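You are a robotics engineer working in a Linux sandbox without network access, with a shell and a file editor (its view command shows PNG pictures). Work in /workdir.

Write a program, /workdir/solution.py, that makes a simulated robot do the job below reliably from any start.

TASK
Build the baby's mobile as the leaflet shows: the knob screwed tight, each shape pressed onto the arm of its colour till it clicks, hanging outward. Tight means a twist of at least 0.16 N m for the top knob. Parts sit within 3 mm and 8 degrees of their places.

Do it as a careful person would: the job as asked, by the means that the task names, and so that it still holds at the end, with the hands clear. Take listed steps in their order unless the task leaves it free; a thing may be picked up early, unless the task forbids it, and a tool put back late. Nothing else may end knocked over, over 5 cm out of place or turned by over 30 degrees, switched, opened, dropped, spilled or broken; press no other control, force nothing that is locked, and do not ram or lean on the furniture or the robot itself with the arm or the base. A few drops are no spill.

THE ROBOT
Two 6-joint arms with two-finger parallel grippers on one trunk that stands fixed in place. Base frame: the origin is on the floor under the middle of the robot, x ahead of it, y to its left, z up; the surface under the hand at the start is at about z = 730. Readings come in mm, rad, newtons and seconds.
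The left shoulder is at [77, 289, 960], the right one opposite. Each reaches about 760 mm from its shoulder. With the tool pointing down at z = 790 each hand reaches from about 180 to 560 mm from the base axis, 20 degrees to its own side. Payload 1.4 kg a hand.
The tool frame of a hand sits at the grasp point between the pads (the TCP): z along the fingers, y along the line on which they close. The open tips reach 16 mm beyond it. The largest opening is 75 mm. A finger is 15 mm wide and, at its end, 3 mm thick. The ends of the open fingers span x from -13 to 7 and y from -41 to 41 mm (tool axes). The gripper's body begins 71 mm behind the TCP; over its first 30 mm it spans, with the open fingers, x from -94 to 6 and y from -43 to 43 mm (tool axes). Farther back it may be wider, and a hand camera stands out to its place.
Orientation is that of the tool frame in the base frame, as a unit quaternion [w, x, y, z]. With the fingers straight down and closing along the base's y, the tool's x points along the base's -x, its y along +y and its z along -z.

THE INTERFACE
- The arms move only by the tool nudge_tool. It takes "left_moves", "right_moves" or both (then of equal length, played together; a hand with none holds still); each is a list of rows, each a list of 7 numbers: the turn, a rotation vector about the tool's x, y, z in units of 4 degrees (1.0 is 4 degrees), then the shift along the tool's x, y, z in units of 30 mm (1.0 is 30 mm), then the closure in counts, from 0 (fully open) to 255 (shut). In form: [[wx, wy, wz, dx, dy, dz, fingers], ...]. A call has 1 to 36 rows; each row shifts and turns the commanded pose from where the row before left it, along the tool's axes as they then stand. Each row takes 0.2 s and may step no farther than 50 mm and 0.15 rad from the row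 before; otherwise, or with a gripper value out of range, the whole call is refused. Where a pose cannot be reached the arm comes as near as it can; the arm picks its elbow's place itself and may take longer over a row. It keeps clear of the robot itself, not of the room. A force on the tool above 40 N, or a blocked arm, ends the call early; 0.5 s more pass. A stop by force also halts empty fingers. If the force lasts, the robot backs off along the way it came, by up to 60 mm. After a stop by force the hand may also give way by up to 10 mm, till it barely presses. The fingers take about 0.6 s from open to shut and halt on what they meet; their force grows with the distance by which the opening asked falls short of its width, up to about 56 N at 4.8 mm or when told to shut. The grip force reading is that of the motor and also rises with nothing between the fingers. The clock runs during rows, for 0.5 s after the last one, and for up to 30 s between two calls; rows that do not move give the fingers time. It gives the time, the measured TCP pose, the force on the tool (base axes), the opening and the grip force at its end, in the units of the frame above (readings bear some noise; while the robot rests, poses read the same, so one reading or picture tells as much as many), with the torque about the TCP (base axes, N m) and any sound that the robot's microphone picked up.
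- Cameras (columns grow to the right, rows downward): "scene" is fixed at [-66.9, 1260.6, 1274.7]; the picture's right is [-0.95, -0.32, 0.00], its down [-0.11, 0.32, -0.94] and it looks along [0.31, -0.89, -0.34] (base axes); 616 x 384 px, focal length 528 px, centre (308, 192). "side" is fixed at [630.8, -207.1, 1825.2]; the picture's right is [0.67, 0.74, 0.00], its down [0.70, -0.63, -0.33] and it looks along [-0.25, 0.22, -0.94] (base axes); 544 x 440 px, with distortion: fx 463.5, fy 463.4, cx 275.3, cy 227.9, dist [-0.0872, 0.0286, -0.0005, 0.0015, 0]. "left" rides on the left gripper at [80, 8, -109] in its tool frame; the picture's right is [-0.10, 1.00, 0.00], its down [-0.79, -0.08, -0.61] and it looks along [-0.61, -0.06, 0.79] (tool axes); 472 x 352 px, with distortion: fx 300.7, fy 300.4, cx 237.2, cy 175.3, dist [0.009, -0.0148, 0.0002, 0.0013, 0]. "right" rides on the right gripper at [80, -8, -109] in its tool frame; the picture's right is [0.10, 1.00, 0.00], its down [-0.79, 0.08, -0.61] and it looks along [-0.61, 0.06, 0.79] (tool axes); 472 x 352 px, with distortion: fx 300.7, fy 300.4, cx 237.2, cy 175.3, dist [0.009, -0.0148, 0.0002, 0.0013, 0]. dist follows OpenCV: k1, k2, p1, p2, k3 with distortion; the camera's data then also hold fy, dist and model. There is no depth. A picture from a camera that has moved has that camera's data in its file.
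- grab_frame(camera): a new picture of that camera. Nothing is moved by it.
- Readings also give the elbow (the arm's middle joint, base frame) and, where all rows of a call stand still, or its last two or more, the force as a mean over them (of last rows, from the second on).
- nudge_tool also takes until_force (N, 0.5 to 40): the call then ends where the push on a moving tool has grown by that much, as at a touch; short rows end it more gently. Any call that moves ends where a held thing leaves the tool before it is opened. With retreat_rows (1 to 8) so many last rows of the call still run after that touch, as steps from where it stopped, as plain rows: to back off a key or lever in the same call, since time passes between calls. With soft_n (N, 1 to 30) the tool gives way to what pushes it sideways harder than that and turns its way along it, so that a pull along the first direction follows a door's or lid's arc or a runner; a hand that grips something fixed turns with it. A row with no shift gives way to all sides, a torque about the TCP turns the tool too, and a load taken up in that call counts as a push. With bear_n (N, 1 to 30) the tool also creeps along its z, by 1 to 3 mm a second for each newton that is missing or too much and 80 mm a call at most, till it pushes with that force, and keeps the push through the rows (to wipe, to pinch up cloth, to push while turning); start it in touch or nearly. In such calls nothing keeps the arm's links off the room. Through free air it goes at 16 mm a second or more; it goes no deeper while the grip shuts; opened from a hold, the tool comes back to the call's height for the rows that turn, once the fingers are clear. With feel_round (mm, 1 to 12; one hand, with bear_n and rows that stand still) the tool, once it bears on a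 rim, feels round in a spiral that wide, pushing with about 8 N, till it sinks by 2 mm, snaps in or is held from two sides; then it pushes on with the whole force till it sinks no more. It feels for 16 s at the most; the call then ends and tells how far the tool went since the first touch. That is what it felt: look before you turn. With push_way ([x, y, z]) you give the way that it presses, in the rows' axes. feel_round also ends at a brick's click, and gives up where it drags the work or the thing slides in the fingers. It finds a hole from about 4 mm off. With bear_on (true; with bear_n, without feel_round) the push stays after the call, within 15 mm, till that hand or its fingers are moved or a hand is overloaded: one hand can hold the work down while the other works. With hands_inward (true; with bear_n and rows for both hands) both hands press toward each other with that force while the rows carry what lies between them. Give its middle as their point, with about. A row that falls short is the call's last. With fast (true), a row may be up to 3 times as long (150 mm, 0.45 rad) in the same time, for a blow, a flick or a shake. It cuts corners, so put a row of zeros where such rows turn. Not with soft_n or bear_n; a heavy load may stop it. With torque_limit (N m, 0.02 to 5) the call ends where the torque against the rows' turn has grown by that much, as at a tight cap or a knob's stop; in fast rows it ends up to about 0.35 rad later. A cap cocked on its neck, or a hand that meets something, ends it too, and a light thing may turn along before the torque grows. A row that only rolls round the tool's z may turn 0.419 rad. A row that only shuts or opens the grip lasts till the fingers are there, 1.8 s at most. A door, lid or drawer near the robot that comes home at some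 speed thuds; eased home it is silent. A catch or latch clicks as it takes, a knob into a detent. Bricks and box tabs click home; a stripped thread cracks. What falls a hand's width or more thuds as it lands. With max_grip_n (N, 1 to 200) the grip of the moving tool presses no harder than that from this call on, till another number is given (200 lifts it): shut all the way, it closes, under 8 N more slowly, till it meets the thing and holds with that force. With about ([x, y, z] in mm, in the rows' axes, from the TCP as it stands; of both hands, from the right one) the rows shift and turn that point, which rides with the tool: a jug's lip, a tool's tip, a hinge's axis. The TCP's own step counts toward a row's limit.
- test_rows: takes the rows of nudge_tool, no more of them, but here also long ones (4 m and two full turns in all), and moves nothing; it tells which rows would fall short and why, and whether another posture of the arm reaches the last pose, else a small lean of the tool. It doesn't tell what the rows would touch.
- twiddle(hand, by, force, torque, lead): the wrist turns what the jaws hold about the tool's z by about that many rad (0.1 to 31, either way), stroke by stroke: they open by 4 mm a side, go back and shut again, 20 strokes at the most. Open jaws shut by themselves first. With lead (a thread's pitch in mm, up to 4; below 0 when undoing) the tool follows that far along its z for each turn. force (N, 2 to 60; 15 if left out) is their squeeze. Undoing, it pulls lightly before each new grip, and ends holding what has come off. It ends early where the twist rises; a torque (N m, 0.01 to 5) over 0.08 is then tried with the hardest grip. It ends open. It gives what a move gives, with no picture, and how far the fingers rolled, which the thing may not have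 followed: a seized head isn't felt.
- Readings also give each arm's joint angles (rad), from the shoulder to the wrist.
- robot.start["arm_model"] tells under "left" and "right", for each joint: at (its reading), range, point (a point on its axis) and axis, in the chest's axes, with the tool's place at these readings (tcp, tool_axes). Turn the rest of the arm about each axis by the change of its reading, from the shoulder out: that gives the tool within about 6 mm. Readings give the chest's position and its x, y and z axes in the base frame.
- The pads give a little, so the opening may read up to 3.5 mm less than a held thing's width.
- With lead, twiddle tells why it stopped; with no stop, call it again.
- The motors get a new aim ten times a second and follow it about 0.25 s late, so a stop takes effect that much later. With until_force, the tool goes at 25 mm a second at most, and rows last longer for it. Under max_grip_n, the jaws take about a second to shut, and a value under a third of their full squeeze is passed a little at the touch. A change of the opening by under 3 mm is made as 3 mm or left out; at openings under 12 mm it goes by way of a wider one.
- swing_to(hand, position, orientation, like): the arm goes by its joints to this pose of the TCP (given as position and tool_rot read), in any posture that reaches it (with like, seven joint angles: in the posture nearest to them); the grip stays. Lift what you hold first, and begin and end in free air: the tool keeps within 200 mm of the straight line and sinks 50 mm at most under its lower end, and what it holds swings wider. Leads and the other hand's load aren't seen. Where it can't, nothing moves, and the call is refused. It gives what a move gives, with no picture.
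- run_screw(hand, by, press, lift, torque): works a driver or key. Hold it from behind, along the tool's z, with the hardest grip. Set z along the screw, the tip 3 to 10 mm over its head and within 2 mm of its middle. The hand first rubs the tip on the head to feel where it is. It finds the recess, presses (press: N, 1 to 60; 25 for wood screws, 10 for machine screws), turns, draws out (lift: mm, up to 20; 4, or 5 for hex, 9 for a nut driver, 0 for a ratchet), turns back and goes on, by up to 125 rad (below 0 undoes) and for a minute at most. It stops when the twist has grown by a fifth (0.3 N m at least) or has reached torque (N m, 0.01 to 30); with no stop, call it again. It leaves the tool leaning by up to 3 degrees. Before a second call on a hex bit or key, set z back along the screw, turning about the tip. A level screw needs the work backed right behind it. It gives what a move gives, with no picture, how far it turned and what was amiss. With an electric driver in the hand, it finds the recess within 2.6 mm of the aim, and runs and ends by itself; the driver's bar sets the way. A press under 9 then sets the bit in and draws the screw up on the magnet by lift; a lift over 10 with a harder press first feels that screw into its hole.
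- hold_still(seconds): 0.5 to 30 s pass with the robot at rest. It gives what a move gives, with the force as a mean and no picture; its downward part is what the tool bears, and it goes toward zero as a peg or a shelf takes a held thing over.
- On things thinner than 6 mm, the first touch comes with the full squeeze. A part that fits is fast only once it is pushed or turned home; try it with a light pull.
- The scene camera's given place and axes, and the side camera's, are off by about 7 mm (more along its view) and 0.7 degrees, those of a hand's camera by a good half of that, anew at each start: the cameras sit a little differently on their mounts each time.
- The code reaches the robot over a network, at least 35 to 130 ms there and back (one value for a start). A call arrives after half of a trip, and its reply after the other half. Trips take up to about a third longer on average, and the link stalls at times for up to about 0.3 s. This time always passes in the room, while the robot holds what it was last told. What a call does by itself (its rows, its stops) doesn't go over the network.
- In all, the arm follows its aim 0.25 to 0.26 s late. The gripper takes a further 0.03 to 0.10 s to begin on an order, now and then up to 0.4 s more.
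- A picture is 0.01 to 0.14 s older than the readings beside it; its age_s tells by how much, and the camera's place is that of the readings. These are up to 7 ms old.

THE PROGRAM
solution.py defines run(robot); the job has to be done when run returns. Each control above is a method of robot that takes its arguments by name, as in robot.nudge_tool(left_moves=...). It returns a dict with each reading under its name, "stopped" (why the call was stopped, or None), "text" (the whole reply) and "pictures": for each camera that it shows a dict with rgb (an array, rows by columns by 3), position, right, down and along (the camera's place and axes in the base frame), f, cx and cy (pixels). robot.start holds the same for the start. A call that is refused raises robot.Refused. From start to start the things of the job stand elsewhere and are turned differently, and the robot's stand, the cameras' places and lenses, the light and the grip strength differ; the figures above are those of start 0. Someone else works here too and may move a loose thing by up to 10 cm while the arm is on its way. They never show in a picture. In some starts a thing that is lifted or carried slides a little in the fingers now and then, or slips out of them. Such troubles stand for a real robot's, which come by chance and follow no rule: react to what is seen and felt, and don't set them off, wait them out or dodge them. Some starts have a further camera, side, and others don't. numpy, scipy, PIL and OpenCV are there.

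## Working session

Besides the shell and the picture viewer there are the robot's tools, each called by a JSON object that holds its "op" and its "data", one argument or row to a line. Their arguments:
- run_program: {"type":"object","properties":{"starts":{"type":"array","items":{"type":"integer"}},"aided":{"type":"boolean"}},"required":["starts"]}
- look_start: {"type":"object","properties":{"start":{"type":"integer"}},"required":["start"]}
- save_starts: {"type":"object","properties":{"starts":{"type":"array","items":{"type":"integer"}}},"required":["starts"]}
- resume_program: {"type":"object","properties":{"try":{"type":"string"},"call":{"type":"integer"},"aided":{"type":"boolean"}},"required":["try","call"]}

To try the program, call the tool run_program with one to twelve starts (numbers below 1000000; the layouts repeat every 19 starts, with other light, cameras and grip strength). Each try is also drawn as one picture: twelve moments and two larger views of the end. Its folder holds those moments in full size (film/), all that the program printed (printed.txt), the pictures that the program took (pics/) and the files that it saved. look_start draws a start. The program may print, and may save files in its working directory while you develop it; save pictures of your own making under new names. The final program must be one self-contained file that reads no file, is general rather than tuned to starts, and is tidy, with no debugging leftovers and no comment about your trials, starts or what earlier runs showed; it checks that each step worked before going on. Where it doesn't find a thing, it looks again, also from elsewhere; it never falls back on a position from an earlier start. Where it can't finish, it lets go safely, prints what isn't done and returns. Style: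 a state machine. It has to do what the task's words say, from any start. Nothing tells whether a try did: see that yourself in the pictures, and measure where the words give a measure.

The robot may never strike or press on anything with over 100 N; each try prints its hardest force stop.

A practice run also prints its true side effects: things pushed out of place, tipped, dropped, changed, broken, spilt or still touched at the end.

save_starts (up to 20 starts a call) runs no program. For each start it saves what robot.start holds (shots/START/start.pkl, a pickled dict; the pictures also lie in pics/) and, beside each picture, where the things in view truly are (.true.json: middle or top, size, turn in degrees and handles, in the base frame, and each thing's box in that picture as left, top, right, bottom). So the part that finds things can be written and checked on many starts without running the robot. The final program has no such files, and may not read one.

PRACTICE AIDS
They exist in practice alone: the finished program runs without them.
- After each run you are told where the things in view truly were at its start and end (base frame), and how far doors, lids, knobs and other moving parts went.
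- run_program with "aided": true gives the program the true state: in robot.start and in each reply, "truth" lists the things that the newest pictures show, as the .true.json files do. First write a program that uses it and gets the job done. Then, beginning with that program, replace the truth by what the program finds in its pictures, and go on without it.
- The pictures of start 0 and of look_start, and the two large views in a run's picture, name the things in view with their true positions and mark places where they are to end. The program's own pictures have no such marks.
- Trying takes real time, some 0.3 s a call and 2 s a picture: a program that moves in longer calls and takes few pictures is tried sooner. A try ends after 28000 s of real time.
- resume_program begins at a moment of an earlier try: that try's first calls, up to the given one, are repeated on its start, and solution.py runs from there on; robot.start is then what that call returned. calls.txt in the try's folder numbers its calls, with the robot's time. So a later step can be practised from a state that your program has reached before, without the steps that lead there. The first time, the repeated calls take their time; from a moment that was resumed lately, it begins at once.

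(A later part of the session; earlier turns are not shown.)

```bash
cd /workdir; cat > dev/y2.py <<'EOF'
# y2.py RUN : offsets of built parts from their seats over time
for r in sys.argv[1:]:
    c=pickle.load(open(rundir(r)+'/cks.pkl','rb'));last=None;out=[]
    for n in sorted(c):
        w=loads(c[n]).world;s=[]
        for name in PARTS[2:]:
            if w.built_in(name):
                v=w.value[name]
                if name in SHAPES: d=between(seats_of(w,name)[0].pose,v)
                else:
                    z={'disc':MAST_SHOULDER,'knob':None}.get(name,0) if name not in ARMS else MAST_SHOULDER+DISC_HEIGHT+list(ARMS).index(name)*ARM_HEIGHT
                    d=np.array([v[0,3],v[1,3],0 if z is None else v[2,3]-z,v[0,2],v[1,2],0])
                if norm(d[:3])>3 or norm(d[3:])>8*DEGREE: s.append(f'{name[:4]}{np.round(d[:3]).astype(int)}{np.round(d[3:]*57).astype(int)}')
        key=[x[:4] for x in s]
        if key!=last: out.append(f'{n}:'+' '.join(s));last=key
    print(r,' | '.join(out)[:900])
EOF
dev/r.sh dev/y2.py $(cd runs; ls -d 045*)
```

```text
045_start15 32: | 683:yell[ 1 -2  3][-1 -3  0] clou[ 0  1 -5][-2  2 -1] | 699:clou[-1  3 -3][-2  1  0] | 753:
045_start16 32: | 592:oran[ 2 -1 -2][-1 -1  0] | 595: | 603:oran[-1 -3  2][-3 -6  0] | 611: | 720:fish[ 0  3 -3][ 0  1 -1] sun[ 1 -3 -3][2 1 2] | 733:oran[-6  1 -4][-3  2  0] fish[-1  2 -6][-1  4 -1] sun[ 0 -3 -3][2 1 2] | 752:fish[-3  0 -3][ 0  2 -3] | 854:yell[-1  0 -1][7 4 0] clou[-2  0  2][9 0 0] fish[-4  0 -1][ 0  1 -3] | 932:fish[-3  0 -1][ 0  1 -3] | 953:clou[-1  3  3][5 0 3] fish[-3  0 -1][ 0  1 -3] hear[-2  3  0][ 1 -2  5] | 1066:clou[0 3 1][4 0 2] sun[2 3 1][2 1 4] | 1073:clou[0 3 1][4 0 2] star[ 0 -3  1][-3  1  1] hear[4 0 1][-2 -1  0] sun[2 3 1][2 1 4] | 1084:hear[3 0 1][-2 -1  0] sun[2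 3 1][2 1 4] | 1088:sun[2 2 1][2 1 4] | 1098:
045_start17 32: | 353:yell[ 0 -6  4][-1 -1  0] | 375: | 864:star[2 1 7][1 2 1] | 875:
045_start18 32: | 676:disc[ 1  7 10][-2  1  0]
045_start38 32:
045_start39 32: | 343:yell[0 3 5][0 3 0] pink[1 3 5][-2  2  0] | 395:pink[3 0 0][0 2 0] | 431: | 769:disc[2 0 6][-1 -1  0] yell[ 9  6 -3][1 5 0] pink[ 0  2 -2][-9  8  0] oran[-2  3 -1][-2  2  0] | 1016:disc[2 1 5][-1 -1  0] yell[ 5  4 -1][1 5 0] oran[-1  3 -1][-1  2  0] | 1278:disc[2 1 5][-1 -1  0] | 1769:disc[2 1 5][-1 -1  0] yell[-2  2 -1][ 0 -7  0] | 1789:disc[ 5  4 -1][ 0 -3  0] pink[-3  3 -1][-1 -1  0] oran[-4 -3 -1][ 0 -1  0] clou[ 0 -1  2][ 7  1 -5] fish[-1  1  4][-1 -2 -1] | 1832:disc[ 6  5 -1][ 0 -2  0] clou[ 1 -1  2][ 7  0 -5] | 1906:disc[ 7  5 -1][ 0 -2  0] | 2108:disc[ 7  5 -1][ 0 -1  0] yell[0 1 6][0 6 0]
045_start44 32: | 251:yell[ 2 -3  0][0 0 0] | 255:
045_start45 32:
045_start47 32: | 1238:moon[-2 -2 -4][ 3  2 -4] | 1355:
045_start48 32:
045_start49 32: | 750:clou[2 3 3][-1 -2  2] | 756:
045_start50 32: | 592:yell[-1  0  7][-6 -3  0] pink[ 1 -3  3][-2  0  0] star[-2  2 -5][7 0 1] | 606:yell[-3  0  4][ 0 -1  0] pink[-1 -2  4][-3 -1  0] fish[-1  1 -5][2 4 5] star[-2 -3 -3][ 1  0 -3] | 625:yell[-3 -1  1][0 1 0] pink[-1 -2  4][-2  0  0] fish[-2  4 -5][0 2 1] | 662:
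```

```bash
cd /workdir; cat ff lg; ./lg 045_start39 | grep -v "settle\|vantage" | awk -F'[][ ]' '$2>=320 && $2<=560' | cut -c1-220 | head -90
```

```text
#!/bin/bash
# ff RUN from to [look] : log lines between calls
echo "--- $1 $2-$3"; awk -v a=$2 -v b=$3 '{n=substr($1,2)+0; if(n>=a&&n<=b)print}' runs/$1/log.txt | grep -v "settle\|vantage\|near grasp$([ -z $4 ] && echo '\|look#')" | sed "s/  */ /g; s/('foot', //; s/) ('mast',//; s/ [0-9]*s\]/]/; s/ [0-9.]*s / /; s/ real [0-9]* cpu [0-9]*//" | cut -c1-${5:-170}
#!/bin/bash
# lg RUN [from-pattern] [width]
cut -c1-${3:-170} /workdir/runs/$1*/log.txt | grep -v 'look#' | sed 's/np.float64//g; s/array//g; s/  */ /g' | sed -n "/${2:-.}/,\$p"
[324 552s] fit [ 3.41 -1.76 11.1 -0.1 0.02 0. ] 0.21 [ 0.3 2.1 -2. ] mast [302.88 44.91] [-5.41 -4.86]
[327 555s] fit [ 3.42 -2.4 10.41 0.5 0.85 -0.3 ] 0.18 [2.6 1.6 1.4] mast [302.91 44.79] [-6.04 -5.83]
[328 557s] peck 2 [ 3.5 -2.81 4.17 1.08 -0.03 -0.23] [1.9 4.1 6.6]
[330 557s] fit [ 2.96 -2.21 5.49 0.47 0.63 -0.21] 0.17 [1.9 4.1 6.6] mast [302.44 44.71] [-5.63 -5.79]
[337 567s] fit [ 3.09 -2.36 9.28 0.85 0.46 -0.35] 0.16 [-0.7 7. -1.6] mast [302.34 44.44] [-6.42 -6.39]
[343 578s] slide_on (orange/purple arm): its seat has moved
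[343 578s] == RECOVER orange/purple arm real 950 cpu 59
[346 582s] regain [(1402.3251646182525), 0]
[346 582s] == CHOOSE orange/purple arm real 966 cpu 60
[346 582s] == CARRY orange/purple arm real 966 cpu 60
[349 593s] == SLIDE_ON orange/purple arm real 980 cpu 62
[356 608s] fit [ 0.58 0.05 28.66 -0.21 -0.03 0.31] 0.19 [ 1.3 -1.7 1.4] mast [301.37 45.37] [-1.22 -0.28]
[363 620s] fit [ 3.13 0.98 21.5 -3.4 19.17 -0.24] 0.21 [-2. -0.1 6. ] mast [301.02 45.59] [-0.44 -1.56]
[367 630s] slide_on (orange/purple arm): out of the left hand's reach
[367 630s] == RECOVER orange/purple arm real 1068 cpu 64
[369 632s] == CHOOSE orange/purple arm real 1072 cpu 65
[369 632s] == CARRY orange/purple arm real 1072 cpu 65
[371 638s] == LAY orange/purple arm real 1098 cpu 66 left cost 0.7 w 18 [385. 250.] lean 13/10
[375 648s] down [ 1.07 -0.3 2.32 0. -0.01 -0. ] [-4.7 -0.1 4.3]
[378 652s] == CHOOSE orange/purple arm real 1114 cpu 66
[378 652s] == LOCATE orange/purple arm real 1114 cpu 66
[381 657s] == CHOOSE orange/purple arm real 1118 cpu 67
[381 657s] == PICK orange/purple arm real 1118 cpu 67 left cost 1.1 w 18 seat lean 10/10
[388 666s] near grasp [ 0.52 -0.78 -1.62]
[389 667s] near grasp [-0.1 -0.18 0.36]
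[389 667s] at grasp [-0.1 -0.18 0.36] [-1.2 -0.3 2.4]
[390 669s] gripped 16.7 17.8
[392 671s] lifted 16.7 [ 0.63 -0.17 0.88 -0.24 -0.01 -0.03]
[392 671s] == CARRY orange/purple arm real 1131 cpu 67
[395 682s] == SLIDE_ON orange/purple arm real 1145 cpu 68
[400 691s] fit [-0.25 1.03 28.83 1.34 -0.07 0.34] 0.46 [ 1.6 -2.5 1.2] mast [305.08 45.25] [-1. 0.05]
[407 703s] fit [ 2.44 -3.8 11.13 0.05 -0.14 -0.36] 0.18 [-2.7 1.9 -1.5] mast [301.51 43.12] [-0.94 0.09]
[410 706s] fit [ 0.19 0.14 10.97 0.06 0.02 -0.23] 0.17 [-0.6 1.1 -0.7] mast [301.41 42.94] [-1. 0.07]
[411 708s] peck 0 [-2.33 -0.66 5.47 0.29 -0.4 -0.32] [0.1 0.9 8.1]
[413 708s] fit [ 0.48 0.38 9.89 -0.7 6.11 -0.13] 0.14 [0.1 0.9 8.1] mast [301.15 42.35] [-0.34 -0.71]
[418 715s] fit [-3.24 -1.96 10.3 0.48 -0.94 0.21] 0.16 [-1.9 1.6 -2.6] mast [300.82 42.04] [-0.84 0.28]
[421 718s] fit [-0.85 0.33 12.27 0.09 0.04 -0.33] 0.16 [-3.4 3.1 -1.8] mast [300.77 42.07] [-0.99 0.31]
[426 726s] fit [-0.44 -0.27 11.69 -0.04 0. 0.11] 0.15 [ 0.8 -1.9 0.8] mast [300.61 42.12] [-0.98 0.33]
[427 728s] peck 1 [-0.37 -0.66 1.27 1.12 -1.38 0.19] [-3.3 2.9 -2.1]
[429 728s] fit [-0.25 -1.31 1.94 1.45 -1.24 0.26] 0.13 [-3.3 2.9 -2.1] mast [300.78 41.9 ] [-1.34 0.29]
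[430 730s] slid [-0.28 0.08 0.98 0.19 0.06 0.06] [ 3.2 -2.9 2.3]
[431 732s] == RELEASE orange/purple arm real 1246 cpu 76
[433 734s] == VERIFY orange/purple arm real 1251 cpu 76
[435 734s] seated [-0.03 -0.32 1.47 0.27 -0.23 -0.14] [-0.78 0.33] 0.26212224624809716
[435 734s] == CHOOSE orange/purple arm real 1253 cpu 77
[435 734s] == PICK knob real 1255 cpu 78 left cost 1.0 w 29 seat lean 30/31
[444 752s] near grasp [-0.67 0.52 -3.65]
[445 753s] near grasp [ 0.76 -0.42 -1.34]
[446 754s] near grasp [ 0.96 -0.97 1.36]
[447 755s] near grasp [-0.06 -0.46 1.06]
[447 755s] at grasp [-0.06 -0.46 1.06] [-8.3 5. 1.2]
[448 757s] gripped 27.7 29.2
[450 759s] lifted 27.7 [-0.72 0.25 1.25 -0.32 0.18 0.03]
[450 759s] == CARRY knob real 1276 cpu 78
[453 772s] == START_THREAD knob real 1298 cpu 80
[459 781s] fit [-0.6 -0.83 12.22 -0.48 -0.25 -0.04] 0.18 [ 1.4 -3.1 0.6] mast [301.4 42.47] [-0.75 0.17]
[466 792s] fit [ 0.24 0.14 8.15 -0.14 0.02 0.01] 0.17 [ 1.3 -1.3 0.3] mast [301.49 42.57] [-0.75 0.06]
[467 794s] peck 0 [ 4.04 -5.15 4.14 -0.38 -0.62 0.36] [-1.8 2.6 6.6]
[469 794s] fit [ 0.44 0.03 5.36 -2.32 -2.47 0.17] 0.21 [-1.8 2.6 6.6] mast [301. 42.69] [ 0.96 -1.03]
[476 805s] fit [-1.16 -2.24 6.81 0.81 -0.15 0.54] 0.26 [-1.1 1.8 -4.2] mast [300.75 42.65] [ 1.18 -0.33]
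[482 815s] fit [-1.46 -1.91 7. 0.78 -0.13 0.49] 0.22 [ 1.5 -2.2 -1.4] mast [300.55 42.59] [1.03 0.47]
[488 826s] fit [-1.44 -1.83 6.92 0.73 -0.21 0.45] 0.20 [ 2.1 -2.9 -1.2] mast [300.37 42.36] [1.19 1.21]
[494 836s] fit [-1.49 -1.65 6.72 0.59 -0.2 0.34] 0.19 [ 3.3 -4. -0.1] mast [300.45 42.45] [1.4 1.87]
[499 846s] regain [(1598.1745984536772), 0]
[500 846s] fit [ 5.13 2.23 8.78 -0.84 1.31 -1.93] 0.89 [-0.4 0.3 -0.4] mast [299.79 40.96] [0.38 0.85]
[501 850s] peck 1 [ 6.48 -0.37 3.22 -0.41 1.38 -1.94] [-1.6 1.2 6.6]
[503 850s] fit [ 7.89 4.49 4.26 -2.52 1.42 -5.86] 0.50 [-1.6 1.2 6.6] mast [299.58 41.86] [ 0.89 -1.09]
[511 864s] fit [-1.26 -2.76 8.25 1.03 -0.33 2.23] 1.00 [ 0.3 -0.2 -0.2] mast [299.67 41.43] [0.75 0.01]
[516 875s] fit [1.65 2.67 8.33 0.6 3.47 0.53] 0.69 [-1.38 2.47 -1.67] mast [311.49 40.91] [-2.69 -0.64]
[523 891s] fit [-1.66 -0.02 8.12 -0.19 -0.81 -0.58] 0.94 [ 0.54 -0.69 -0.46] mast [311.06 40.74] [-2.08 -0.5 ]
[530 907s] fit [-1.8 -6.64 8.47 -0.03 -0.14 -0.09] 0.94 [-0.53 0.37 -1.48] mast [310.39 46.46] [-1.88 -0.33]
[535 917s] fit [10.14 1.04 8.47 -0.35 2.47 1.72] 0.51 [ 0.16 -0.17 -0.71] mast [309.81 46.08] [-4.22 -1.32]
[536 919s] peck 2 [12.23 -2.52 2.99 -0.08 2.24 1.81] [-1.7 1.7 7.1]
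[538 919s] fit [ 1.82 9.54 3.18 -4.29 -0.64 -0.09] 0.68 [-1.7 1.7 7.1] mast [309.97 47.71] [-0.33 -4.23]
[543 926s] fit [10.98 -9.13 8.42 2.87 2.97 0.26] 0.37 [-2. 3.3 -0.3] mast [310.51 47.4 ] [-3.98 -2.47]
[550 941s] fit [ 8.59 1.38 8.25 -0.12 -1.32 0.19] 0.89 [ 0.07 0.29 -0.52] mast [299.66 40.37] [-2.88 -1.96]
[556 955s] fit [-4.38 3.85 7.32 -1.06 -0.93 -0.93] 0.70 [-0.05 0.28 -1.08] mast [299.24 40.82] [-1.67 -2.52]
[560 960s] fit [ -1.11 -12.85 7.97 3.82 -0.12 3.74] 0.75 [-0.33 1.24 -2.12] mast [299.93 40.06] [-2.66 1.18]
```

```bash
cd /workdir; ./ff 045_start39 280 345; cat dev/q2.py; dev/r.sh dev/q2.py 045_start39 290 350 mast | cut -c1-200 | head -40
```

```text
--- 045_start39 280-345
[286] fit [ 2.58 -3.62 11.8 -0.81 0.41 0.4 ] 0.27 [ 2.15 -0.12 3.36] mast [304.26 46.99] [-3.12 -2.24]
[292] fit [ 2.49 -3.16 11.93 -0.6 0.21 0.44] 0.24 [ 4.3 -1.5 6.3] mast [304.21 46.96] [-3.21 -2.52]
[298] fit [ 2.52 -3. 11.73 -0.38 -0.29 0.02] 0.20 [3. 2.7 3. ] mast [304.86 47.28] [-3.49 -2.63]
[299] peck 1 [ 1.99 -2.41 3.04 0.5 -1.49 -0.17] [0.8 5.4 6.8]
[301] fit [ 2.52 -2.93 4.73 0.63 0.64 0.05] 0.21 [0.8 5.4 6.8] mast [304.33 47.42] [-3.41 -2.93]
[309] fit [ 1.1 -4.28 8.68 1.1 -0.59 0.87] 0.36 [-0.3 5.1 -3. ] mast [304.42 47.56] [-4.56 -2.78]
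[314] fit [ 2.9 -2.77 10.31 0.41 0.9 -0.28] 0.21 [-0.02 4.29 -2.28] mast [304.59 47.3 ] [-5.08 -3.44]
[318] fit [ 3.51 -2.35 10.6 0.33 1.04 -0.31] 0.19 [ 1.1 1.8 -0.7] mast [304.86 46.87] [-5.55 -4.45]
[324] fit [ 3.41 -1.76 11.1 -0.1 0.02 0. ] 0.21 [ 0.3 2.1 -2. ] mast [302.88 44.91] [-5.41 -4.86]
[327] fit [ 3.42 -2.4 10.41 0.5 0.85 -0.3 ] 0.18 [2.6 1.6 1.4] mast [302.91 44.79] [-6.04 -5.83]
[328] peck 2 [ 3.5 -2.81 4.17 1.08 -0.03 -0.23] [1.9 4.1 6.6]
[330] fit [ 2.96 -2.21 5.49 0.47 0.63 -0.21] 0.17 [1.9 4.1 6.6] mast [302.44 44.71] [-5.63 -5.79]
[337] fit [ 3.09 -2.36 9.28 0.85 0.46 -0.35] 0.16 [-0.7 7. -1.6] mast [302.34 44.44] [-6.42 -6.39]
[343] slide_on (orange/purple arm): its seat has moved
[343] == RECOVER orange/purple arm
run,a,b,name=sys.argv[1],int(sys.argv[2]),int(sys.argv[3]),TRUE[sys.argv[4]]
last=None
for n,nm,kw,o in pickle.load(open(f'runs/{run}/calls.pkl','rb')):
    T={t['name']:t for t in o.get('truth') or []}
    if a<=n<=b and nm!='grab_frame':
        s='left' if 'left_moves' in kw else 'right'
        print(n,s,len(kw.get(s+'_moves',[])),np.array(o[s+'_position']).round(),np.array(o[s+'_force']).round(),*((T[name]['centre'],T[name]['yaw'],T[name]['tilt']) if name in T else ()))
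290 left 9 [291.  75. 970.] [ 4. -2.  6.] [296.0, 46.0, 856.0] 91.0 3
293 left 9 [290.  74. 970.] [4. 1. 7.] [296.0, 46.0, 856.0] 91.0 3
294 left 9 [290.  75. 970.] [1. 5. 2.] [296.0, 46.0, 856.0] 91.0 3
295 left 9 [290.  75. 970.] [4. 0. 5.] [296.0, 46.0, 856.0] 91.0 3
296 left 9 [290.  75. 970.] [3. 3. 3.] [296.0, 46.0, 856.0] 91.0 3
299 left 2 [291.  74. 962.] [1. 5. 7.] [296.0, 46.0, 856.0] 91.0 3
302 left 2 [287.  76. 966.] [ 6. -3.  0.] [293.0, 46.0, 858.0] 91.0 4
303 left 4 [286.  73. 968.] [ 1.  5. -2.] [293.0, 45.0, 858.0] 91.0 4
304 left 9 [287.  71. 968.] [ 6. -2.  3.] [293.0, 44.0, 858.0] 91.0 5
305 left 9 [287.  72. 968.] [-0.  6. -3.] [293.0, 45.0, 858.0] 91.0 4
306 left 9 [288.  72. 970.] [2. 1. 2.] [293.0, 44.0, 858.0] 91.0 4
307 left 9 [288.  72. 969.] [-0.  5. -3.] [293.0, 44.0, 858.0] 91.0 4
310 left 9 [283.  71. 972.] [3. 3. 1.] [290.0, 44.0, 859.0] 90.0 5
311 left 9 [284.  70. 971.] [ 1.  3. -1.] [291.0, 43.0, 859.0] 90.0 5
312 right 24 [ 160.  -60. 1114.] [2. 0. 2.] [291.0, 43.0, 859.0] 90.0 5
315 left 9 [282.  66. 973.] [2. 1. 0.] [290.0, 40.0, 859.0] 90.0 6
316 left 9 [282.  66. 972.] [ 1.  2. -1.] [290.0, 40.0, 859.0] 90.0 6
319 left 9 [277.  62. 973.] [3. 1. 1.] [287.0, 39.0, 860.0] 90.0 7
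320 left 9 [280.  62. 973.] [ 0.  3. -2.] [288.0, 39.0, 860.0] 91.0 7
321 left 9 [279.  63. 973.] [3. 3. 2.] [288.0, 39.0, 860.0] 91.0 7
322 left 9 [280.  62. 973.] [ 0.  2. -2.] [288.0, 39.0, 860.0] 91.0 7
325 left 9 [278.  58. 974.] [3. 2. 1.] [287.0, 37.0, 861.0] 90.0 8
328 left 2 [279.  59. 968.] [2. 4. 7.] [288.0, 37.0, 860.0] 90.0 7
331 left 2 [278.  59. 972.] [ 3. -0. -0.] [287.0, 37.0, 861.0] 90.0 7
332 left 4 [274.  56. 973.] [-0.  6. -1.] [285.0, 36.0, 861.0] 91.0 8
333 left 9 [275.  56. 974.] [ 0.  5. -3.] [285.0, 35.0, 861.0] 91.0 8
334 left 9 [277.  54. 974.] [ 0.  3. -2.] [286.0, 34.0, 861.0] 91.0 8
335 left 9 [276.  56. 974.] [-1.  7. -2.] [286.0, 35.0, 861.0] 91.0 8
338 left 9 [272.  51. 976.] [ 2.  2. -1.] [284.0, 32.0, 862.0] 91.0 10
339 left 9 [272.  52. 976.] [ 1.  5. -2.] [283.0, 33.0, 862.0] 91.0 10
340 left 9 [272.  54. 976.] [ 4. -2.  2.] [283.0, 34.0, 862.0] 91.0 9
341 left 9 [272.  52. 976.] [ 0.  6. -2.] [284.0, 33.0, 862.0] 91.0 9
344 left 3 [272.  52. 976.] [ 1.  4. -2.] [284.0, 33.0, 862.0] 91.0 9
345 left 9 [ 269.   46. 1020.] [-3.  5. -4.] [296.0, 46.0, 856.0] 91.0 0
347 right 29 [ 262. -373. 1043.] [-0.  0.  2.] [296.0, 46.0, 856.0] 91.0 0
348 left 7 [ 289.   76. 1003.] [ 3. -4.  2.] [296.0, 46.0, 856.0] 91.0 0
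350 right 26 [ 170.  -28. 1061.] [ 1. -1.  2.] [296.0, 46.0, 856.0] 91.0 0
```

```bash
cd /workdir; dev/r.sh dev/show.py 045_start39 4 3 "465,466,468,469,475,476,493,494" "('mast',55,(0,0,195))" ""
```

```text
(no output)
```

View /workdir/v/a.png

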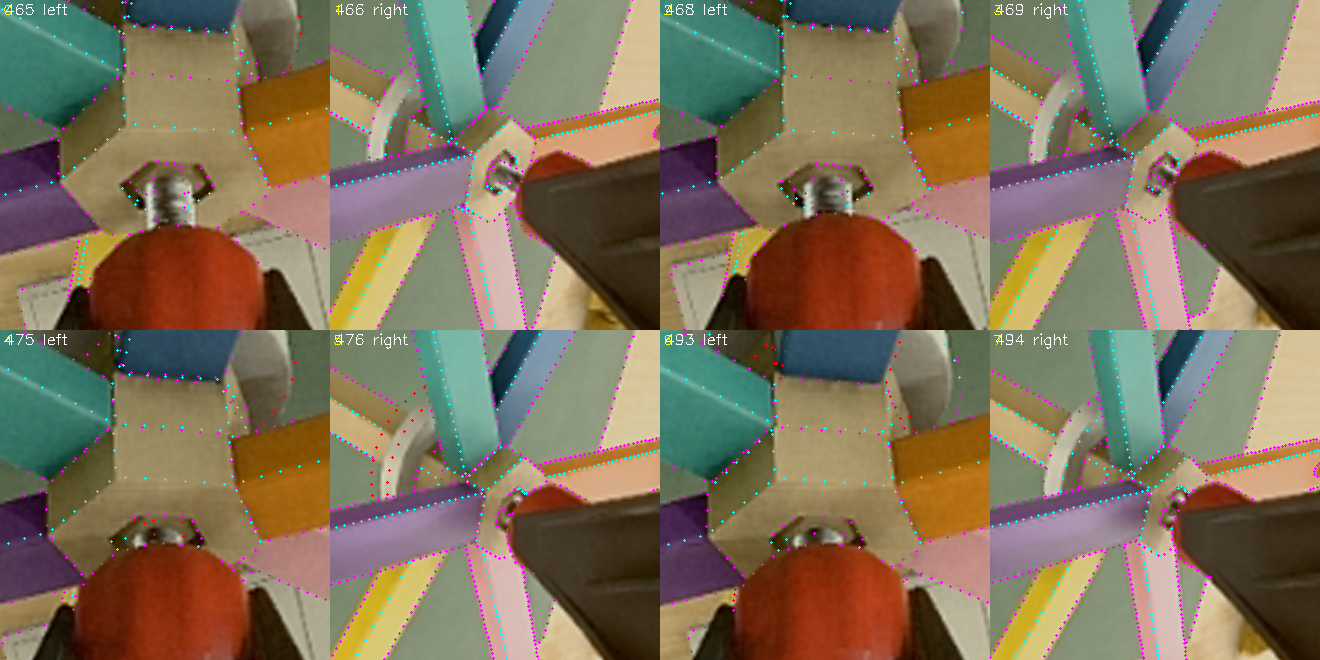

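```bash
cd /workdir; ./ff 045_start39 446 480 look 250; dev/r.sh dev/q2.py 045_start39 460 500 mast | cut -c1-200 | head -14;  dev/r.sh dev/q2.py 045_start39 460 500 knob | cut -c1-200 | head -14; dev/r.sh dev/show.py 045_start39 2 1.5 "450,465,466,476" None ""
```

```text
--- 045_start39 446-480
[447] at grasp [-0.06 -0.46 1.06] [-8.3 5. 1.2]
[448] gripped 27.7 29.2
[450] look#450 left leaflet:0.97/9 star:0.82/0 knob:0.96/0
[450] lifted 27.7 [-0.72 0.25 1.25 -0.32 0.18 0.03]
[450] == CARRY knob
[453] look#453 left board:0.94/3 knob:0.92/0 pink:0.93/11 orange:0.94/4 yellow:0.89/3 disc:0.66/1 moon:0.92/0 star:0.91/0 leaflet:0.97/6 fish:0.95/0
[453] == START_THREAD knob
[455] look#455 right board:0.99/0 orange:0.95/4 pink:0.97/29 yellow:0.96/2 disc:0.79/0 knob:1.00/1 foot:0.90/0 mast:0.89/0 leaflet:1.00/0
[458] look#458 left board:0.96/6 knob:0.97/0 mast:0.85/0 moon:0.85/0 leaflet:0.99/3 disc:0.77/6 yellow:0.71/9 fish:0.95/0 pink:0.88/20 orange:0.96/9
[459] look#459 right board:1.00/0 foot:0.92/1 yellow:0.97/3 disc:0.90/0 pink:0.94/9 mast:0.92/1 orange:0.92/0 knob:1.00/1 leaflet:1.00/1
[459] fit [-0.6 -0.83 12.22 -0.48 -0.25 -0.04] 0.18 [ 1.4 -3.1 0.6] mast [301.4 42.47] [-0.75 0.17]
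[465] look#465 left board:0.96/2 knob:0.96/0 mast:0.78/0 moon:0.83/0 leaflet:0.97/1 yellow:0.85/10 fish:0.95/0 pink:0.95/3 orange:0.96/0
[466] look#466 right board:0.99/1 foot:0.91/1 mast:0.94/3 yellow:0.96/1 disc:0.90/0 pink:0.95/3 orange:0.88/1 knob:0.95/0 leaflet:1.00/1
[466] fit [ 0.24 0.14 8.15 -0.14 0.02 0.01] 0.17 [ 1.3 -1.3 0.3] mast [301.49 42.57] [-0.75 0.06]
[467] peck 0 [ 4.04 -5.15 4.14 -0.38 -0.62 0.36] [-1.8 2.6 6.6]
[468] look#468 left board:0.90/8 moon:0.87/1 leaflet:0.97/4 mast:0.80/1 fish:0.93/0 knob:0.92/0 yellow:0.91/2 pink:0.89/23 orange:0.95/1
[469] look#469 right board:0.99/1 foot:0.92/1 yellow:0.96/3 disc:0.89/0 pink:0.96/0 orange:0.89/3 leaflet:1.00/1 mast:0.94/1 knob:0.92/0
[469] fit [ 0.44 0.03 5.36 -2.32 -2.47 0.17] 0.21 [-1.8 2.6 6.6] mast [301. 42.69] [ 0.96 -1.03]
[475] look#475 left board:0.90/4 knob:0.92/0 moon:0.87/0 yellow:0.79/0 pink:0.96/4 orange:0.96/5 leaflet:1.00/1 fish:0.97/0
[476] look#476 right board:0.97/0 foot:0.90/0 mast:0.92/7 leaflet:1.00/1 knob:1.00/1 yellow:0.96/6 orange:0.92/7 pink:0.99/7
[476] fit [-1.16 -2.24 6.81 0.81 -0.15 0.54] 0.26 [-1.1 1.8 -4.2] mast [300.75 42.65] [ 1.18 -0.33]
460 left 2 [294.  46. 988.] [-1. -1.  2.] [297.0, 45.0, 856.0] 92.0 0
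461 left 9 [293.  45. 987.] [ 2. -2.  0.] [297.0, 45.0, 856.0] 92.0 0
462 left 9 [295.  45. 988.] [-1.  2. -2.] [297.0, 45.0, 856.0] 92.0 0
463 left 9 [293.  46. 987.] [ 2. -2.  0.] [297.0, 45.0, 856.0] 92.0 0
464 left 9 [294.  46. 988.] [ 1. -1.  0.] [297.0, 45.0, 856.0] 92.0 0
467 left 2 [299.  42. 984.] [-2.  3.  7.] [299.0, 43.0, 856.0] 92.0 2
470 left 2 [295.  45. 985.] [ 1. -0. -5.] [296.0, 45.0, 860.0] 92.0 0
471 left 5 [301.  40. 987.] [-2.  3. -4.] [299.0, 43.0, 863.0] 92.0 2
472 left 9 [300.  41. 987.] [-0.  1. -2.] [299.0, 43.0, 863.0] 92.0 2
473 left 9 [300.  40. 988.] [-1.  3. -4.] [299.0, 43.0, 864.0] 92.0 2
474 left 9 [300.  41. 987.] [-1.  2. -4.] [299.0, 44.0, 863.0] 92.0 2
477 left 9 [300.  44. 987.] [ 2. -3.  0.] [298.0, 45.0, 863.0] 92.0 1
478 left 9 [299.  44. 987.] [-1. -1. -3.] [298.0, 45.0, 863.0] 91.0 1
479 left 9 [300.  44. 987.] [-0. -2. -1.] [298.0, 45.0, 863.0] 91.0 1
460 left 2 [294.  46. 988.] [-1. -1.  2.] [295.0, 46.0, 976.0] 166.0 1
461 left 9 [293.  45. 987.] [ 2. -2.  0.] [294.0, 46.0, 976.0] 166.0 1
462 left 9 [295.  45. 988.] [-1.  2. -2.] [295.0, 45.0, 977.0] 166.0 1
463 left 9 [293.  46. 987.] [ 2. -2.  0.] [295.0, 47.0, 975.0] 166.0 1
464 left 9 [294.  46. 988.] [ 1. -1.  0.] [295.0, 46.0, 976.0] 166.0 1
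467 left 2 [299.  42. 984.] [-2.  3.  7.] [301.0, 42.0, 974.0] 166.0 2
470 left 2 [295.  45. 985.] [ 1. -0. -5.] [296.0, 45.0, 973.0] 166.0 0
471 left 5 [301.  40. 987.] [-2.  3. -4.] [302.0, 40.0, 975.0] 166.0 2
472 left 9 [300.  41. 987.] [-0.  1. -2.] [302.0, 41.0, 975.0] 166.0 2
473 left 9 [300.  40. 988.] [-1.  3. -4.] [302.0, 41.0, 977.0] 166.0 2
474 left 9 [300.  41. 987.] [-1.  2. -4.] [301.0, 41.0, 975.0] 166.0 2
477 left 9 [300.  44. 987.] [ 2. -3.  0.] [300.0, 44.0, 976.0] 166.0 1
478 left 9 [299.  44. 987.] [-1. -1. -3.] [300.0, 44.0, 976.0] 165.0 1
479 left 9 [300.  44. 987.] [-0. -2. -1.] [300.0, 44.0, 976.0] 165.0 1
```

View /workdir/v/a.png

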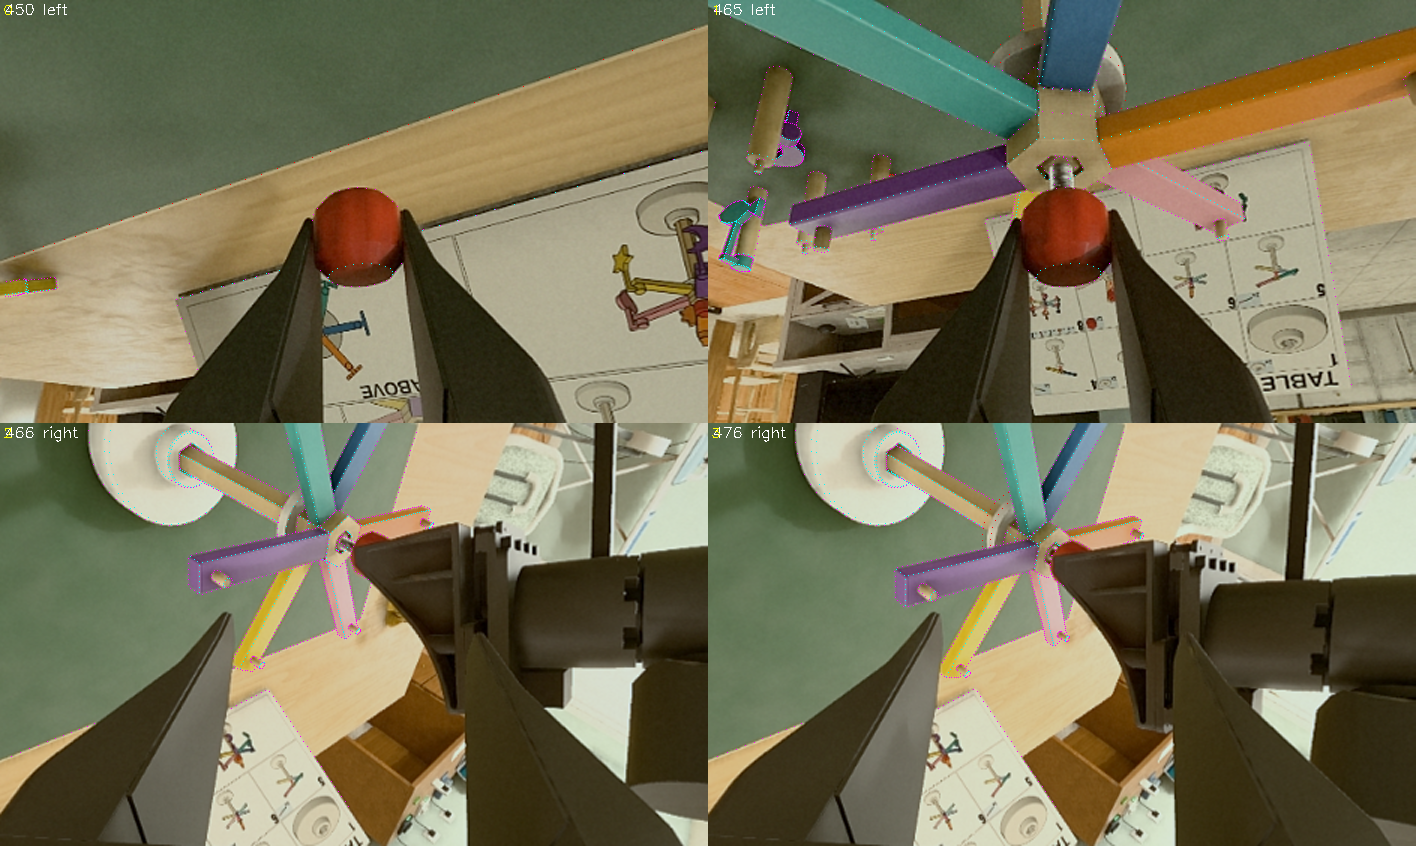

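```bash
cd /workdir; ./ff 045_start39 250 292 look 230; dev/r.sh dev/q2.py 045_start39 262 292 "orange/purple arm" | cut -c1-200 | head -24; dev/r.sh dev/show.py 045_start39 4 3 "273,274,276,277,285,286,323,324" "('mast',55,(0,0,195))" ""
```

```text
--- 045_start39 250-292
[250] gripped 16.7 17.8
[252] look#252 left board:1.00/1 orange:0.92/0
[252] lifted 16.7 [ 0.69 0.05 -0.08 0.02 -0.53 -0.34]
[252] == CARRY orange/purple arm
[254] look#254 left board:0.94/1 orange:0.93/1 pink:0.98/2 yellow:0.98/2 disc:0.86/0 foot:0.99/0 moon:0.92/0 star:0.97/0 fish:0.89/0
[254] == SLIDE_ON orange/purple arm
[256] look#256 right board:0.98/1 orange:0.95/7 pink:0.96/4 yellow:0.98/2 disc:1.00/0 foot:0.97/0 mast:0.90/1 heart:1.00/0 moon:0.77/0
[258] look#258 left board:0.97/1 orange:0.88/1 foot:0.99/1 moon:0.94/0 star:0.96/0 fish:0.96/0 disc:1.00/0 yellow:0.97/1 pink:0.97/2
[259] look#259 right board:0.98/7 heart:1.00/0 moon:0.78/0 foot:0.95/0 yellow:0.97/2 disc:1.00/0 pink:0.95/2 orange:0.95/2 mast:0.94/0
[259] fit [-0.59 -0.2 29.88 0.09 -0.1 0.09] 0.14 [-3.3 3.5 -3.1] mast [304.32 46.51] [-0.08 0.01]
[262] look#262 left board:0.94/2 orange:0.91/1 foot:0.96/1 mast:1.00/1 moon:0.94/0 disc:1.00/4 yellow:0.94/5 star:0.97/1 pink:0.93/1 fish:1.00/0
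[263] look#263 right board:0.99/1 moon:0.79/0 heart:0.99/0 foot:0.96/0 yellow:0.98/0 disc:1.00/0 pink:0.92/0 mast:0.95/0 orange:0.99/1
[263] fit [-0.01 0.13 10.62 -0.16 -0.13 -0.12] 0.13 [1.6 0.2 0.6] mast [304.14 46.4 ] [-0.01 0.04]
[264] peck 0 [-0.77 0.02 1.51 1.04 -1.17 -0.11] [-3.6 4. -2.4]
[265] look#265 left board:0.94/4 foot:0.98/1 moon:0.92/0 star:0.98/0 mast:0.90/0 orange:0.90/0 disc:1.00/7 yellow:0.89/9 pink:0.89/4
[266] look#266 right board:0.97/0 moon:0.77/0 foot:0.98/0 heart:1.00/0 orange:0.96/0 yellow:0.98/12 pink:0.91/4 mast:0.88/2
[266] fit [ 0.37 -1.9 7.29 1.18 -0.97 -0.09] 0.37 [-3.6 4. -2.4] mast [303.64 46.33] [-0.35 -0.19]
[273] look#273 left board:0.95/1 orange:0.91/1 foot:0.96/0 moon:0.87/0 star:0.96/0 pink:0.97/7 fish:0.96/0 yellow:0.95/10
[274] look#274 right board:0.98/4 foot:0.94/0 moon:0.76/0 heart:1.00/0 orange:0.96/1 yellow:0.95/0 mast:0.93/3 pink:0.91/0
[274] fit [ 2.79 -4.96 11.92 1.55 1.15 -0.17] 0.34 [1.8 0.8 1.1] mast [304.22 46.78] [-1.98 -1.27]
[278] look#278 left board:0.91/6 orange:0.91/0 foot:0.99/1 moon:0.91/0 star:0.95/1 disc:1.00/13 yellow:0.75/1 fish:0.82/0 pink:0.88/12
[279] look#279 right orange:0.82/3 pink:0.96/21 yellow:0.96/1
[279] fit [ 2.84 -4.69 10.4 0.64 0.44 0.16] 0.32 [-0.31 1.84 -1.34] mast [304.09 46.81] [-2.92 -1.83]
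[285] look#285 left board:0.96/9 orange:0.90/0 foot:0.97/1 moon:0.94/0 star:0.96/0 disc:1.00/18 yellow:0.75/1 pink:0.91/6 fish:0.88/0
[286] look#286 right orange:0.82/5 pink:0.92/1 yellow:0.80/14
[286] fit [ 2.58 -3.62 11.8 -0.81 0.41 0.4 ] 0.27 [ 2.15 -0.12 3.36] mast [304.26 46.99] [-3.12 -2.24]
[291] look#291 left board:0.95/3 orange:0.90/1 foot:0.94/2 moon:0.94/0 star:0.95/0 disc:1.00/15 fish:0.90/0 yellow:0.86/4 pink:0.95/4
[292] look#292 right pink:0.95/4 orange:0.84/2 yellow:0.83/4
[292] fit [ 2.49 -3.16 11.93 -0.6 0.21 0.44] 0.24 [ 4.3 -1.5 6.3] mast [304.21 46.96] [-3.21 -2.52]
264 left 2 [302.  82. 964.] [-4.  4. -2.] [301.0, 49.0, 950.0] 90.0 1
267 left 2 [303.  84. 971.] [ 1. -1. -1.] [300.0, 49.0, 958.0] 90.0 0
268 left 2 [300.  83. 968.] [ 3. -2.  1.] [299.0, 49.0, 955.0] 90.0 0
269 left 9 [300.  83. 967.] [ 1. -1.  1.] [299.0, 48.0, 954.0] 90.0 0
270 left 9 [300.  82. 967.] [ 1. -0. -0.] [299.0, 47.0, 954.0] 90.0 0
271 left 9 [300.  83. 967.] [-1. -0. -2.] [298.0, 49.0, 954.0] 90.0 0
272 left 9 [300.  82. 968.] [2. 1. 1.] [298.0, 48.0, 955.0] 90.0 0
275 left 9 [296.  78. 969.] [-2.  4. -2.] [295.0, 45.0, 955.0] 90.0 3
276 left 9 [295.  79. 968.] [-2.  3. -3.] [294.0, 46.0, 954.0] 91.0 3
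277 right 24 [ 270.  -89. 1061.] [-1.  0.  1.] [294.0, 45.0, 954.0] 91.0 3
280 left 9 [293.  78. 970.] [ 4. -3.  1.] [293.0, 44.0, 955.0] 91.0 4
281 left 9 [293.  77. 971.] [-2.  3. -2.] [293.0, 43.0, 956.0] 91.0 4
282 left 9 [292.  76. 971.] [1. 2. 1.] [292.0, 43.0, 957.0] 91.0 4
283 left 9 [292.  77. 970.] [ 2. -0.  3.] [292.0, 44.0, 956.0] 91.0 4
284 right 7 [ 288.  -98. 1021.] [-2.  1.  2.] [292.0, 44.0, 956.0] 91.0 4
287 left 9 [291.  76. 972.] [1. 3. 2.] [291.0, 43.0, 957.0] 91.0 4
288 left 9 [291.  75. 971.] [0. 5. 2.] [291.0, 42.0, 957.0] 91.0 4
289 left 9 [291.  75. 970.] [1. 6. 2.] [291.0, 42.0, 956.0] 91.0 4
290 left 9 [291.  75. 970.] [ 4. -2.  6.] [292.0, 42.0, 956.0] 91.0 4
```

View /workdir/v/a.png

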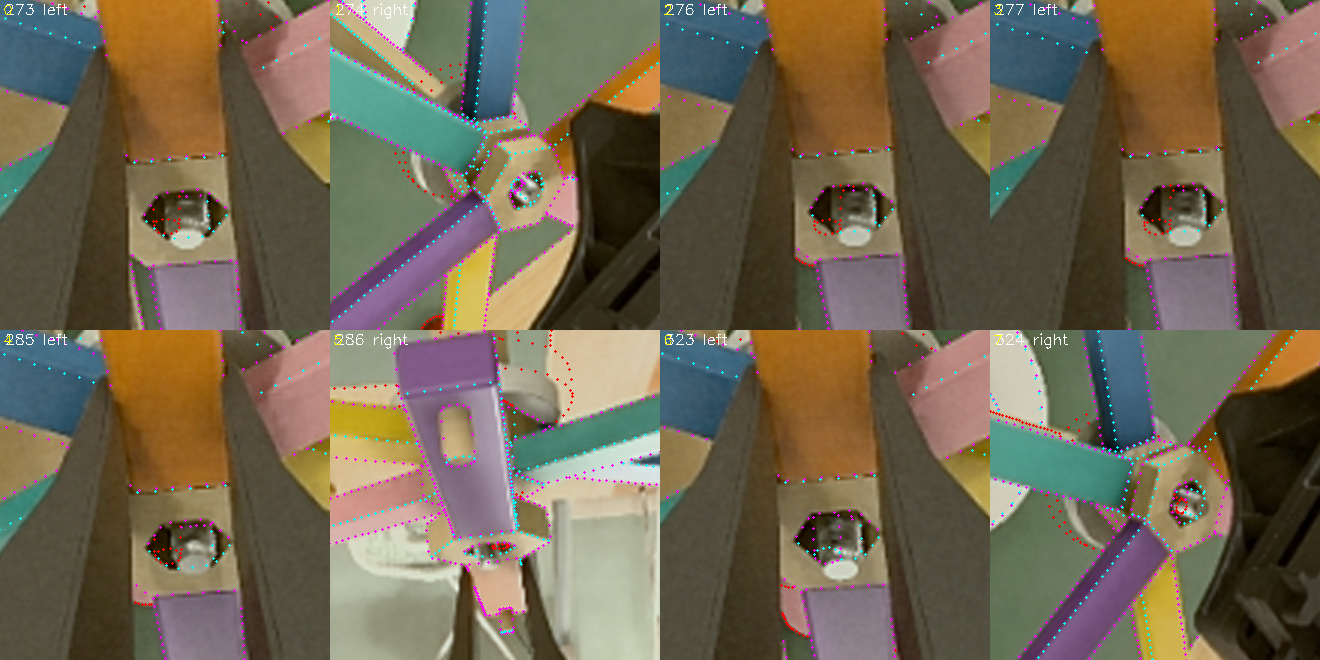

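```bash
cd /workdir; cat > dev/y3.py <<'EOF'
# y3.py RUN n part parent : trace of the updates in a look
P=pics_of(sys.argv[1]);part,par=sys.argv[3],sys.argv[4]
_take=Sight.take;_rec=Sight.recapture;_uns=Sight.unslip
def st(w): return f"rel {twist(w.relative(par,part))[:3].round(1)} mast {(w.value['mast'][:3,3]).round(1)} {(w.value['mast'][:2,2]*57).round(1)} sd {np.sqrt(np.diag(w.doubt(par,part))[:3]).round(2)}"
def take(self,name,m):
    _take(self,name,m);print('   take',name[:8],mstr(m),st(self.world))
def rec(self,name,key,cov):
    r=_rec(self,name,key,cov);print('   recapture',name[:8],key,np.sqrt(np.diag(cov))[:3].round(1),r);return r
Sight.take=take;Sight.recapture=rec
_cmp=Sight.compare
def cmp(self,name,extra=0):
    m=_cmp(self,name,extra)
    if m is not None and not convincing(m): print('   no',name[:8],mstr(m))
    return m
Sight.compare=cmp
for n in sys.argv[2].split(','):
    s=sight_of(P[int(n)]);print(n,s.side,st(s.world));s.study()
EOF
dev/r.sh dev/y3.py 045_start39 265,266 "orange/purple arm" mast; grep -n "WOBBLE =" -B2 -A3 src/*.py
```

```text
265 left rel [  0.4  -0.7 189.5] mast [-0.1 -0.5 11.4] [-0. -0.] sd [4.36 4.31 1.91]
   take board s0.94 f0.91 c0.90 x4 L480 sh0.29 rel [  0.6  -0.5 189.7] mast [-0.  -0.5 11.4] [-0. -0.] sd [4.36 4.31 1.91]
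   take foot s0.98 f0.93 c0.85 x1 L219 sh0.41 rel [  0.5  -0.4 189.6] mast [-0.1 -0.5 11.3] [-0.  -0.1] sd [4.35 4.31 1.91]
   take moon s0.92 f0.87 c0.96 x0 L135 sh0.90 rel [  0.5  -0.4 189.7] mast [-0.1 -0.5 11.3] [-0. -0.] sd [4.35 4.31 1.91]
   take star s0.98 f1.00 c0.89 x0 L185 sh1.00 rel [  0.5  -0.4 189.7] mast [-0.1 -0.5 11.3] [-0. -0.] sd [4.35 4.31 1.9 ]
   no mast s0.60 f0.91 c0.96 x1 L83 sh0.32
   recapture mast mast [0.2 0.2 0.1] False
   take mast s0.79 f1.00 c1.00 x1 L71 sh0.28 rel [  1.5  -4.2 192.6] mast [-0.4 -0.6  8.4] [-0.3  1.1] sd [2.9  0.76 2.99]
   recapture mast mast [1.5 1.5 3. ] True
   take orange/p s0.89 f0.83 c0.96 x0 L482 sh0.47 rel [  1.5  -4.  192.8] mast [-0.4 -0.6  8.4] [-0.3  1.1] sd [2.81 0.57 2.34]
   no disc s0.33 f0.00 c1.00 x0 L36 sh0.08
   no yellow/b s0.45 f0.66 c0.84 x24 L716 sh0.70
   take yellow/b s0.97 f0.97 c0.99 x13 L692 sh0.69 rel [  0.6   0.2 190.6] mast [ 0.8 -2.5 10.7] [-0.3  0.4] sd [0.34 0.5  0.44]
   recapture yellow/b mast [0.2 0.2 0.1] True
   take pink/tea s0.94 f0.95 c0.99 x4 L670 sh0.64 rel [ -0.    0.  190.2] mast [-0.1 -1.1 11. ] [0.1 0. ] sd [0.29 0.15 0.27]
266 right rel [  2.6   5.6 195.3] mast [-0.5 -0.2  5.9] [-0.5 -1.9] sd [0.37 0.47 0.4 ]
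   take board s0.97 f0.82 c0.94 x0 L550 sh0.28 rel [  2.6   5.6 195.3] mast [-0.5 -0.2  5.9] [-0.5 -1.9] sd [0.37 0.47 0.4 ]
   take moon s0.77 f0.85 c0.75 x0 L115 sh0.64 rel [  2.6   5.6 195.3] mast [-0.5 -0.2  5.9] [-0.5 -1.9] sd [0.37 0.47 0.4 ]
   take foot s0.98 f1.00 c0.87 x0 L167 sh0.42 rel [  2.6   5.6 195.3] mast [-0.5 -0.2  5.9] [-0.5 -1.9] sd [0.37 0.47 0.4 ]
   take heart s1.00 f1.00 c1.00 x0 L39 sh0.18 rel [  2.6   5.6 195.3] mast [-0.5 -0.2  5.9] [-0.5 -1.9] sd [0.37 0.47 0.4 ]
   take orange/p s0.96 f0.95 c0.91 x0 L479 sh0.90 rel [  2.6   5.6 195.3] mast [-0.5 -0.2  5.9] [-0.5 -1.9] sd [0.3  0.46 0.36]
   no disc s0.41 f0.29 c0.88 x0 L56 sh0.26
   no yellow/b s0.54 f0.67 c0.93 x131 L257 sh0.53
   recapture yellow/b mast [0.2 0.2 0.1] False
   take yellow/b s0.97 f0.97 c0.95 x12 L262 sh0.54 rel [  2.4   5.3 195.1] mast [-0.6 -0.   6.1] [-0.4 -1.8] sd [0.3  0.45 0.35]
   recapture yellow/b yellow/blue arm [1.5 1.5 3. ] True
   no pink/tea s0.75 f0.80 c0.96 x33 L275 sh0.49
   take pink/tea s0.91 f0.93 c1.00 x4 L257 sh0.47 rel [  1.7   1.  195.1] mast [-0.7 -0.4  6.2] [-0.2 -0.5] sd [0.43 0.56 0.36]
   recapture pink/tea mast [0.2 0.2 0.1] True
   take mast s0.88 f1.00 c0.92 x2 L50 sh0.27 rel [  1.4   1.3 195.3] mast [-0.4 -0.8  6. ] [-0.2 -0.4] sd [0.26 0.37 0.28]
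src/e_vis.py-13-FINEST = 110.0  # from nearer than this, a picture shows more detail than the models have
src/e_vis.py-14-NEAREST, CLOSE, ODDNESS = 50.0, 400.0, 0.3
src/e_vis.py:15:WOBBLE = adjoint(shift(z=15)) @ spread(0.15, 0.1, 0.7, 1.0) @ adjoint(shift(z=15)).T  # of the mast in its socket
src/e_vis.py-16-RANDOM = np.random.default_rng(1)
src/e_vis.py-17-
src/e_vis.py-18-Outline = namedtuple("Outline", "points round normals outer colours lengths share")
```

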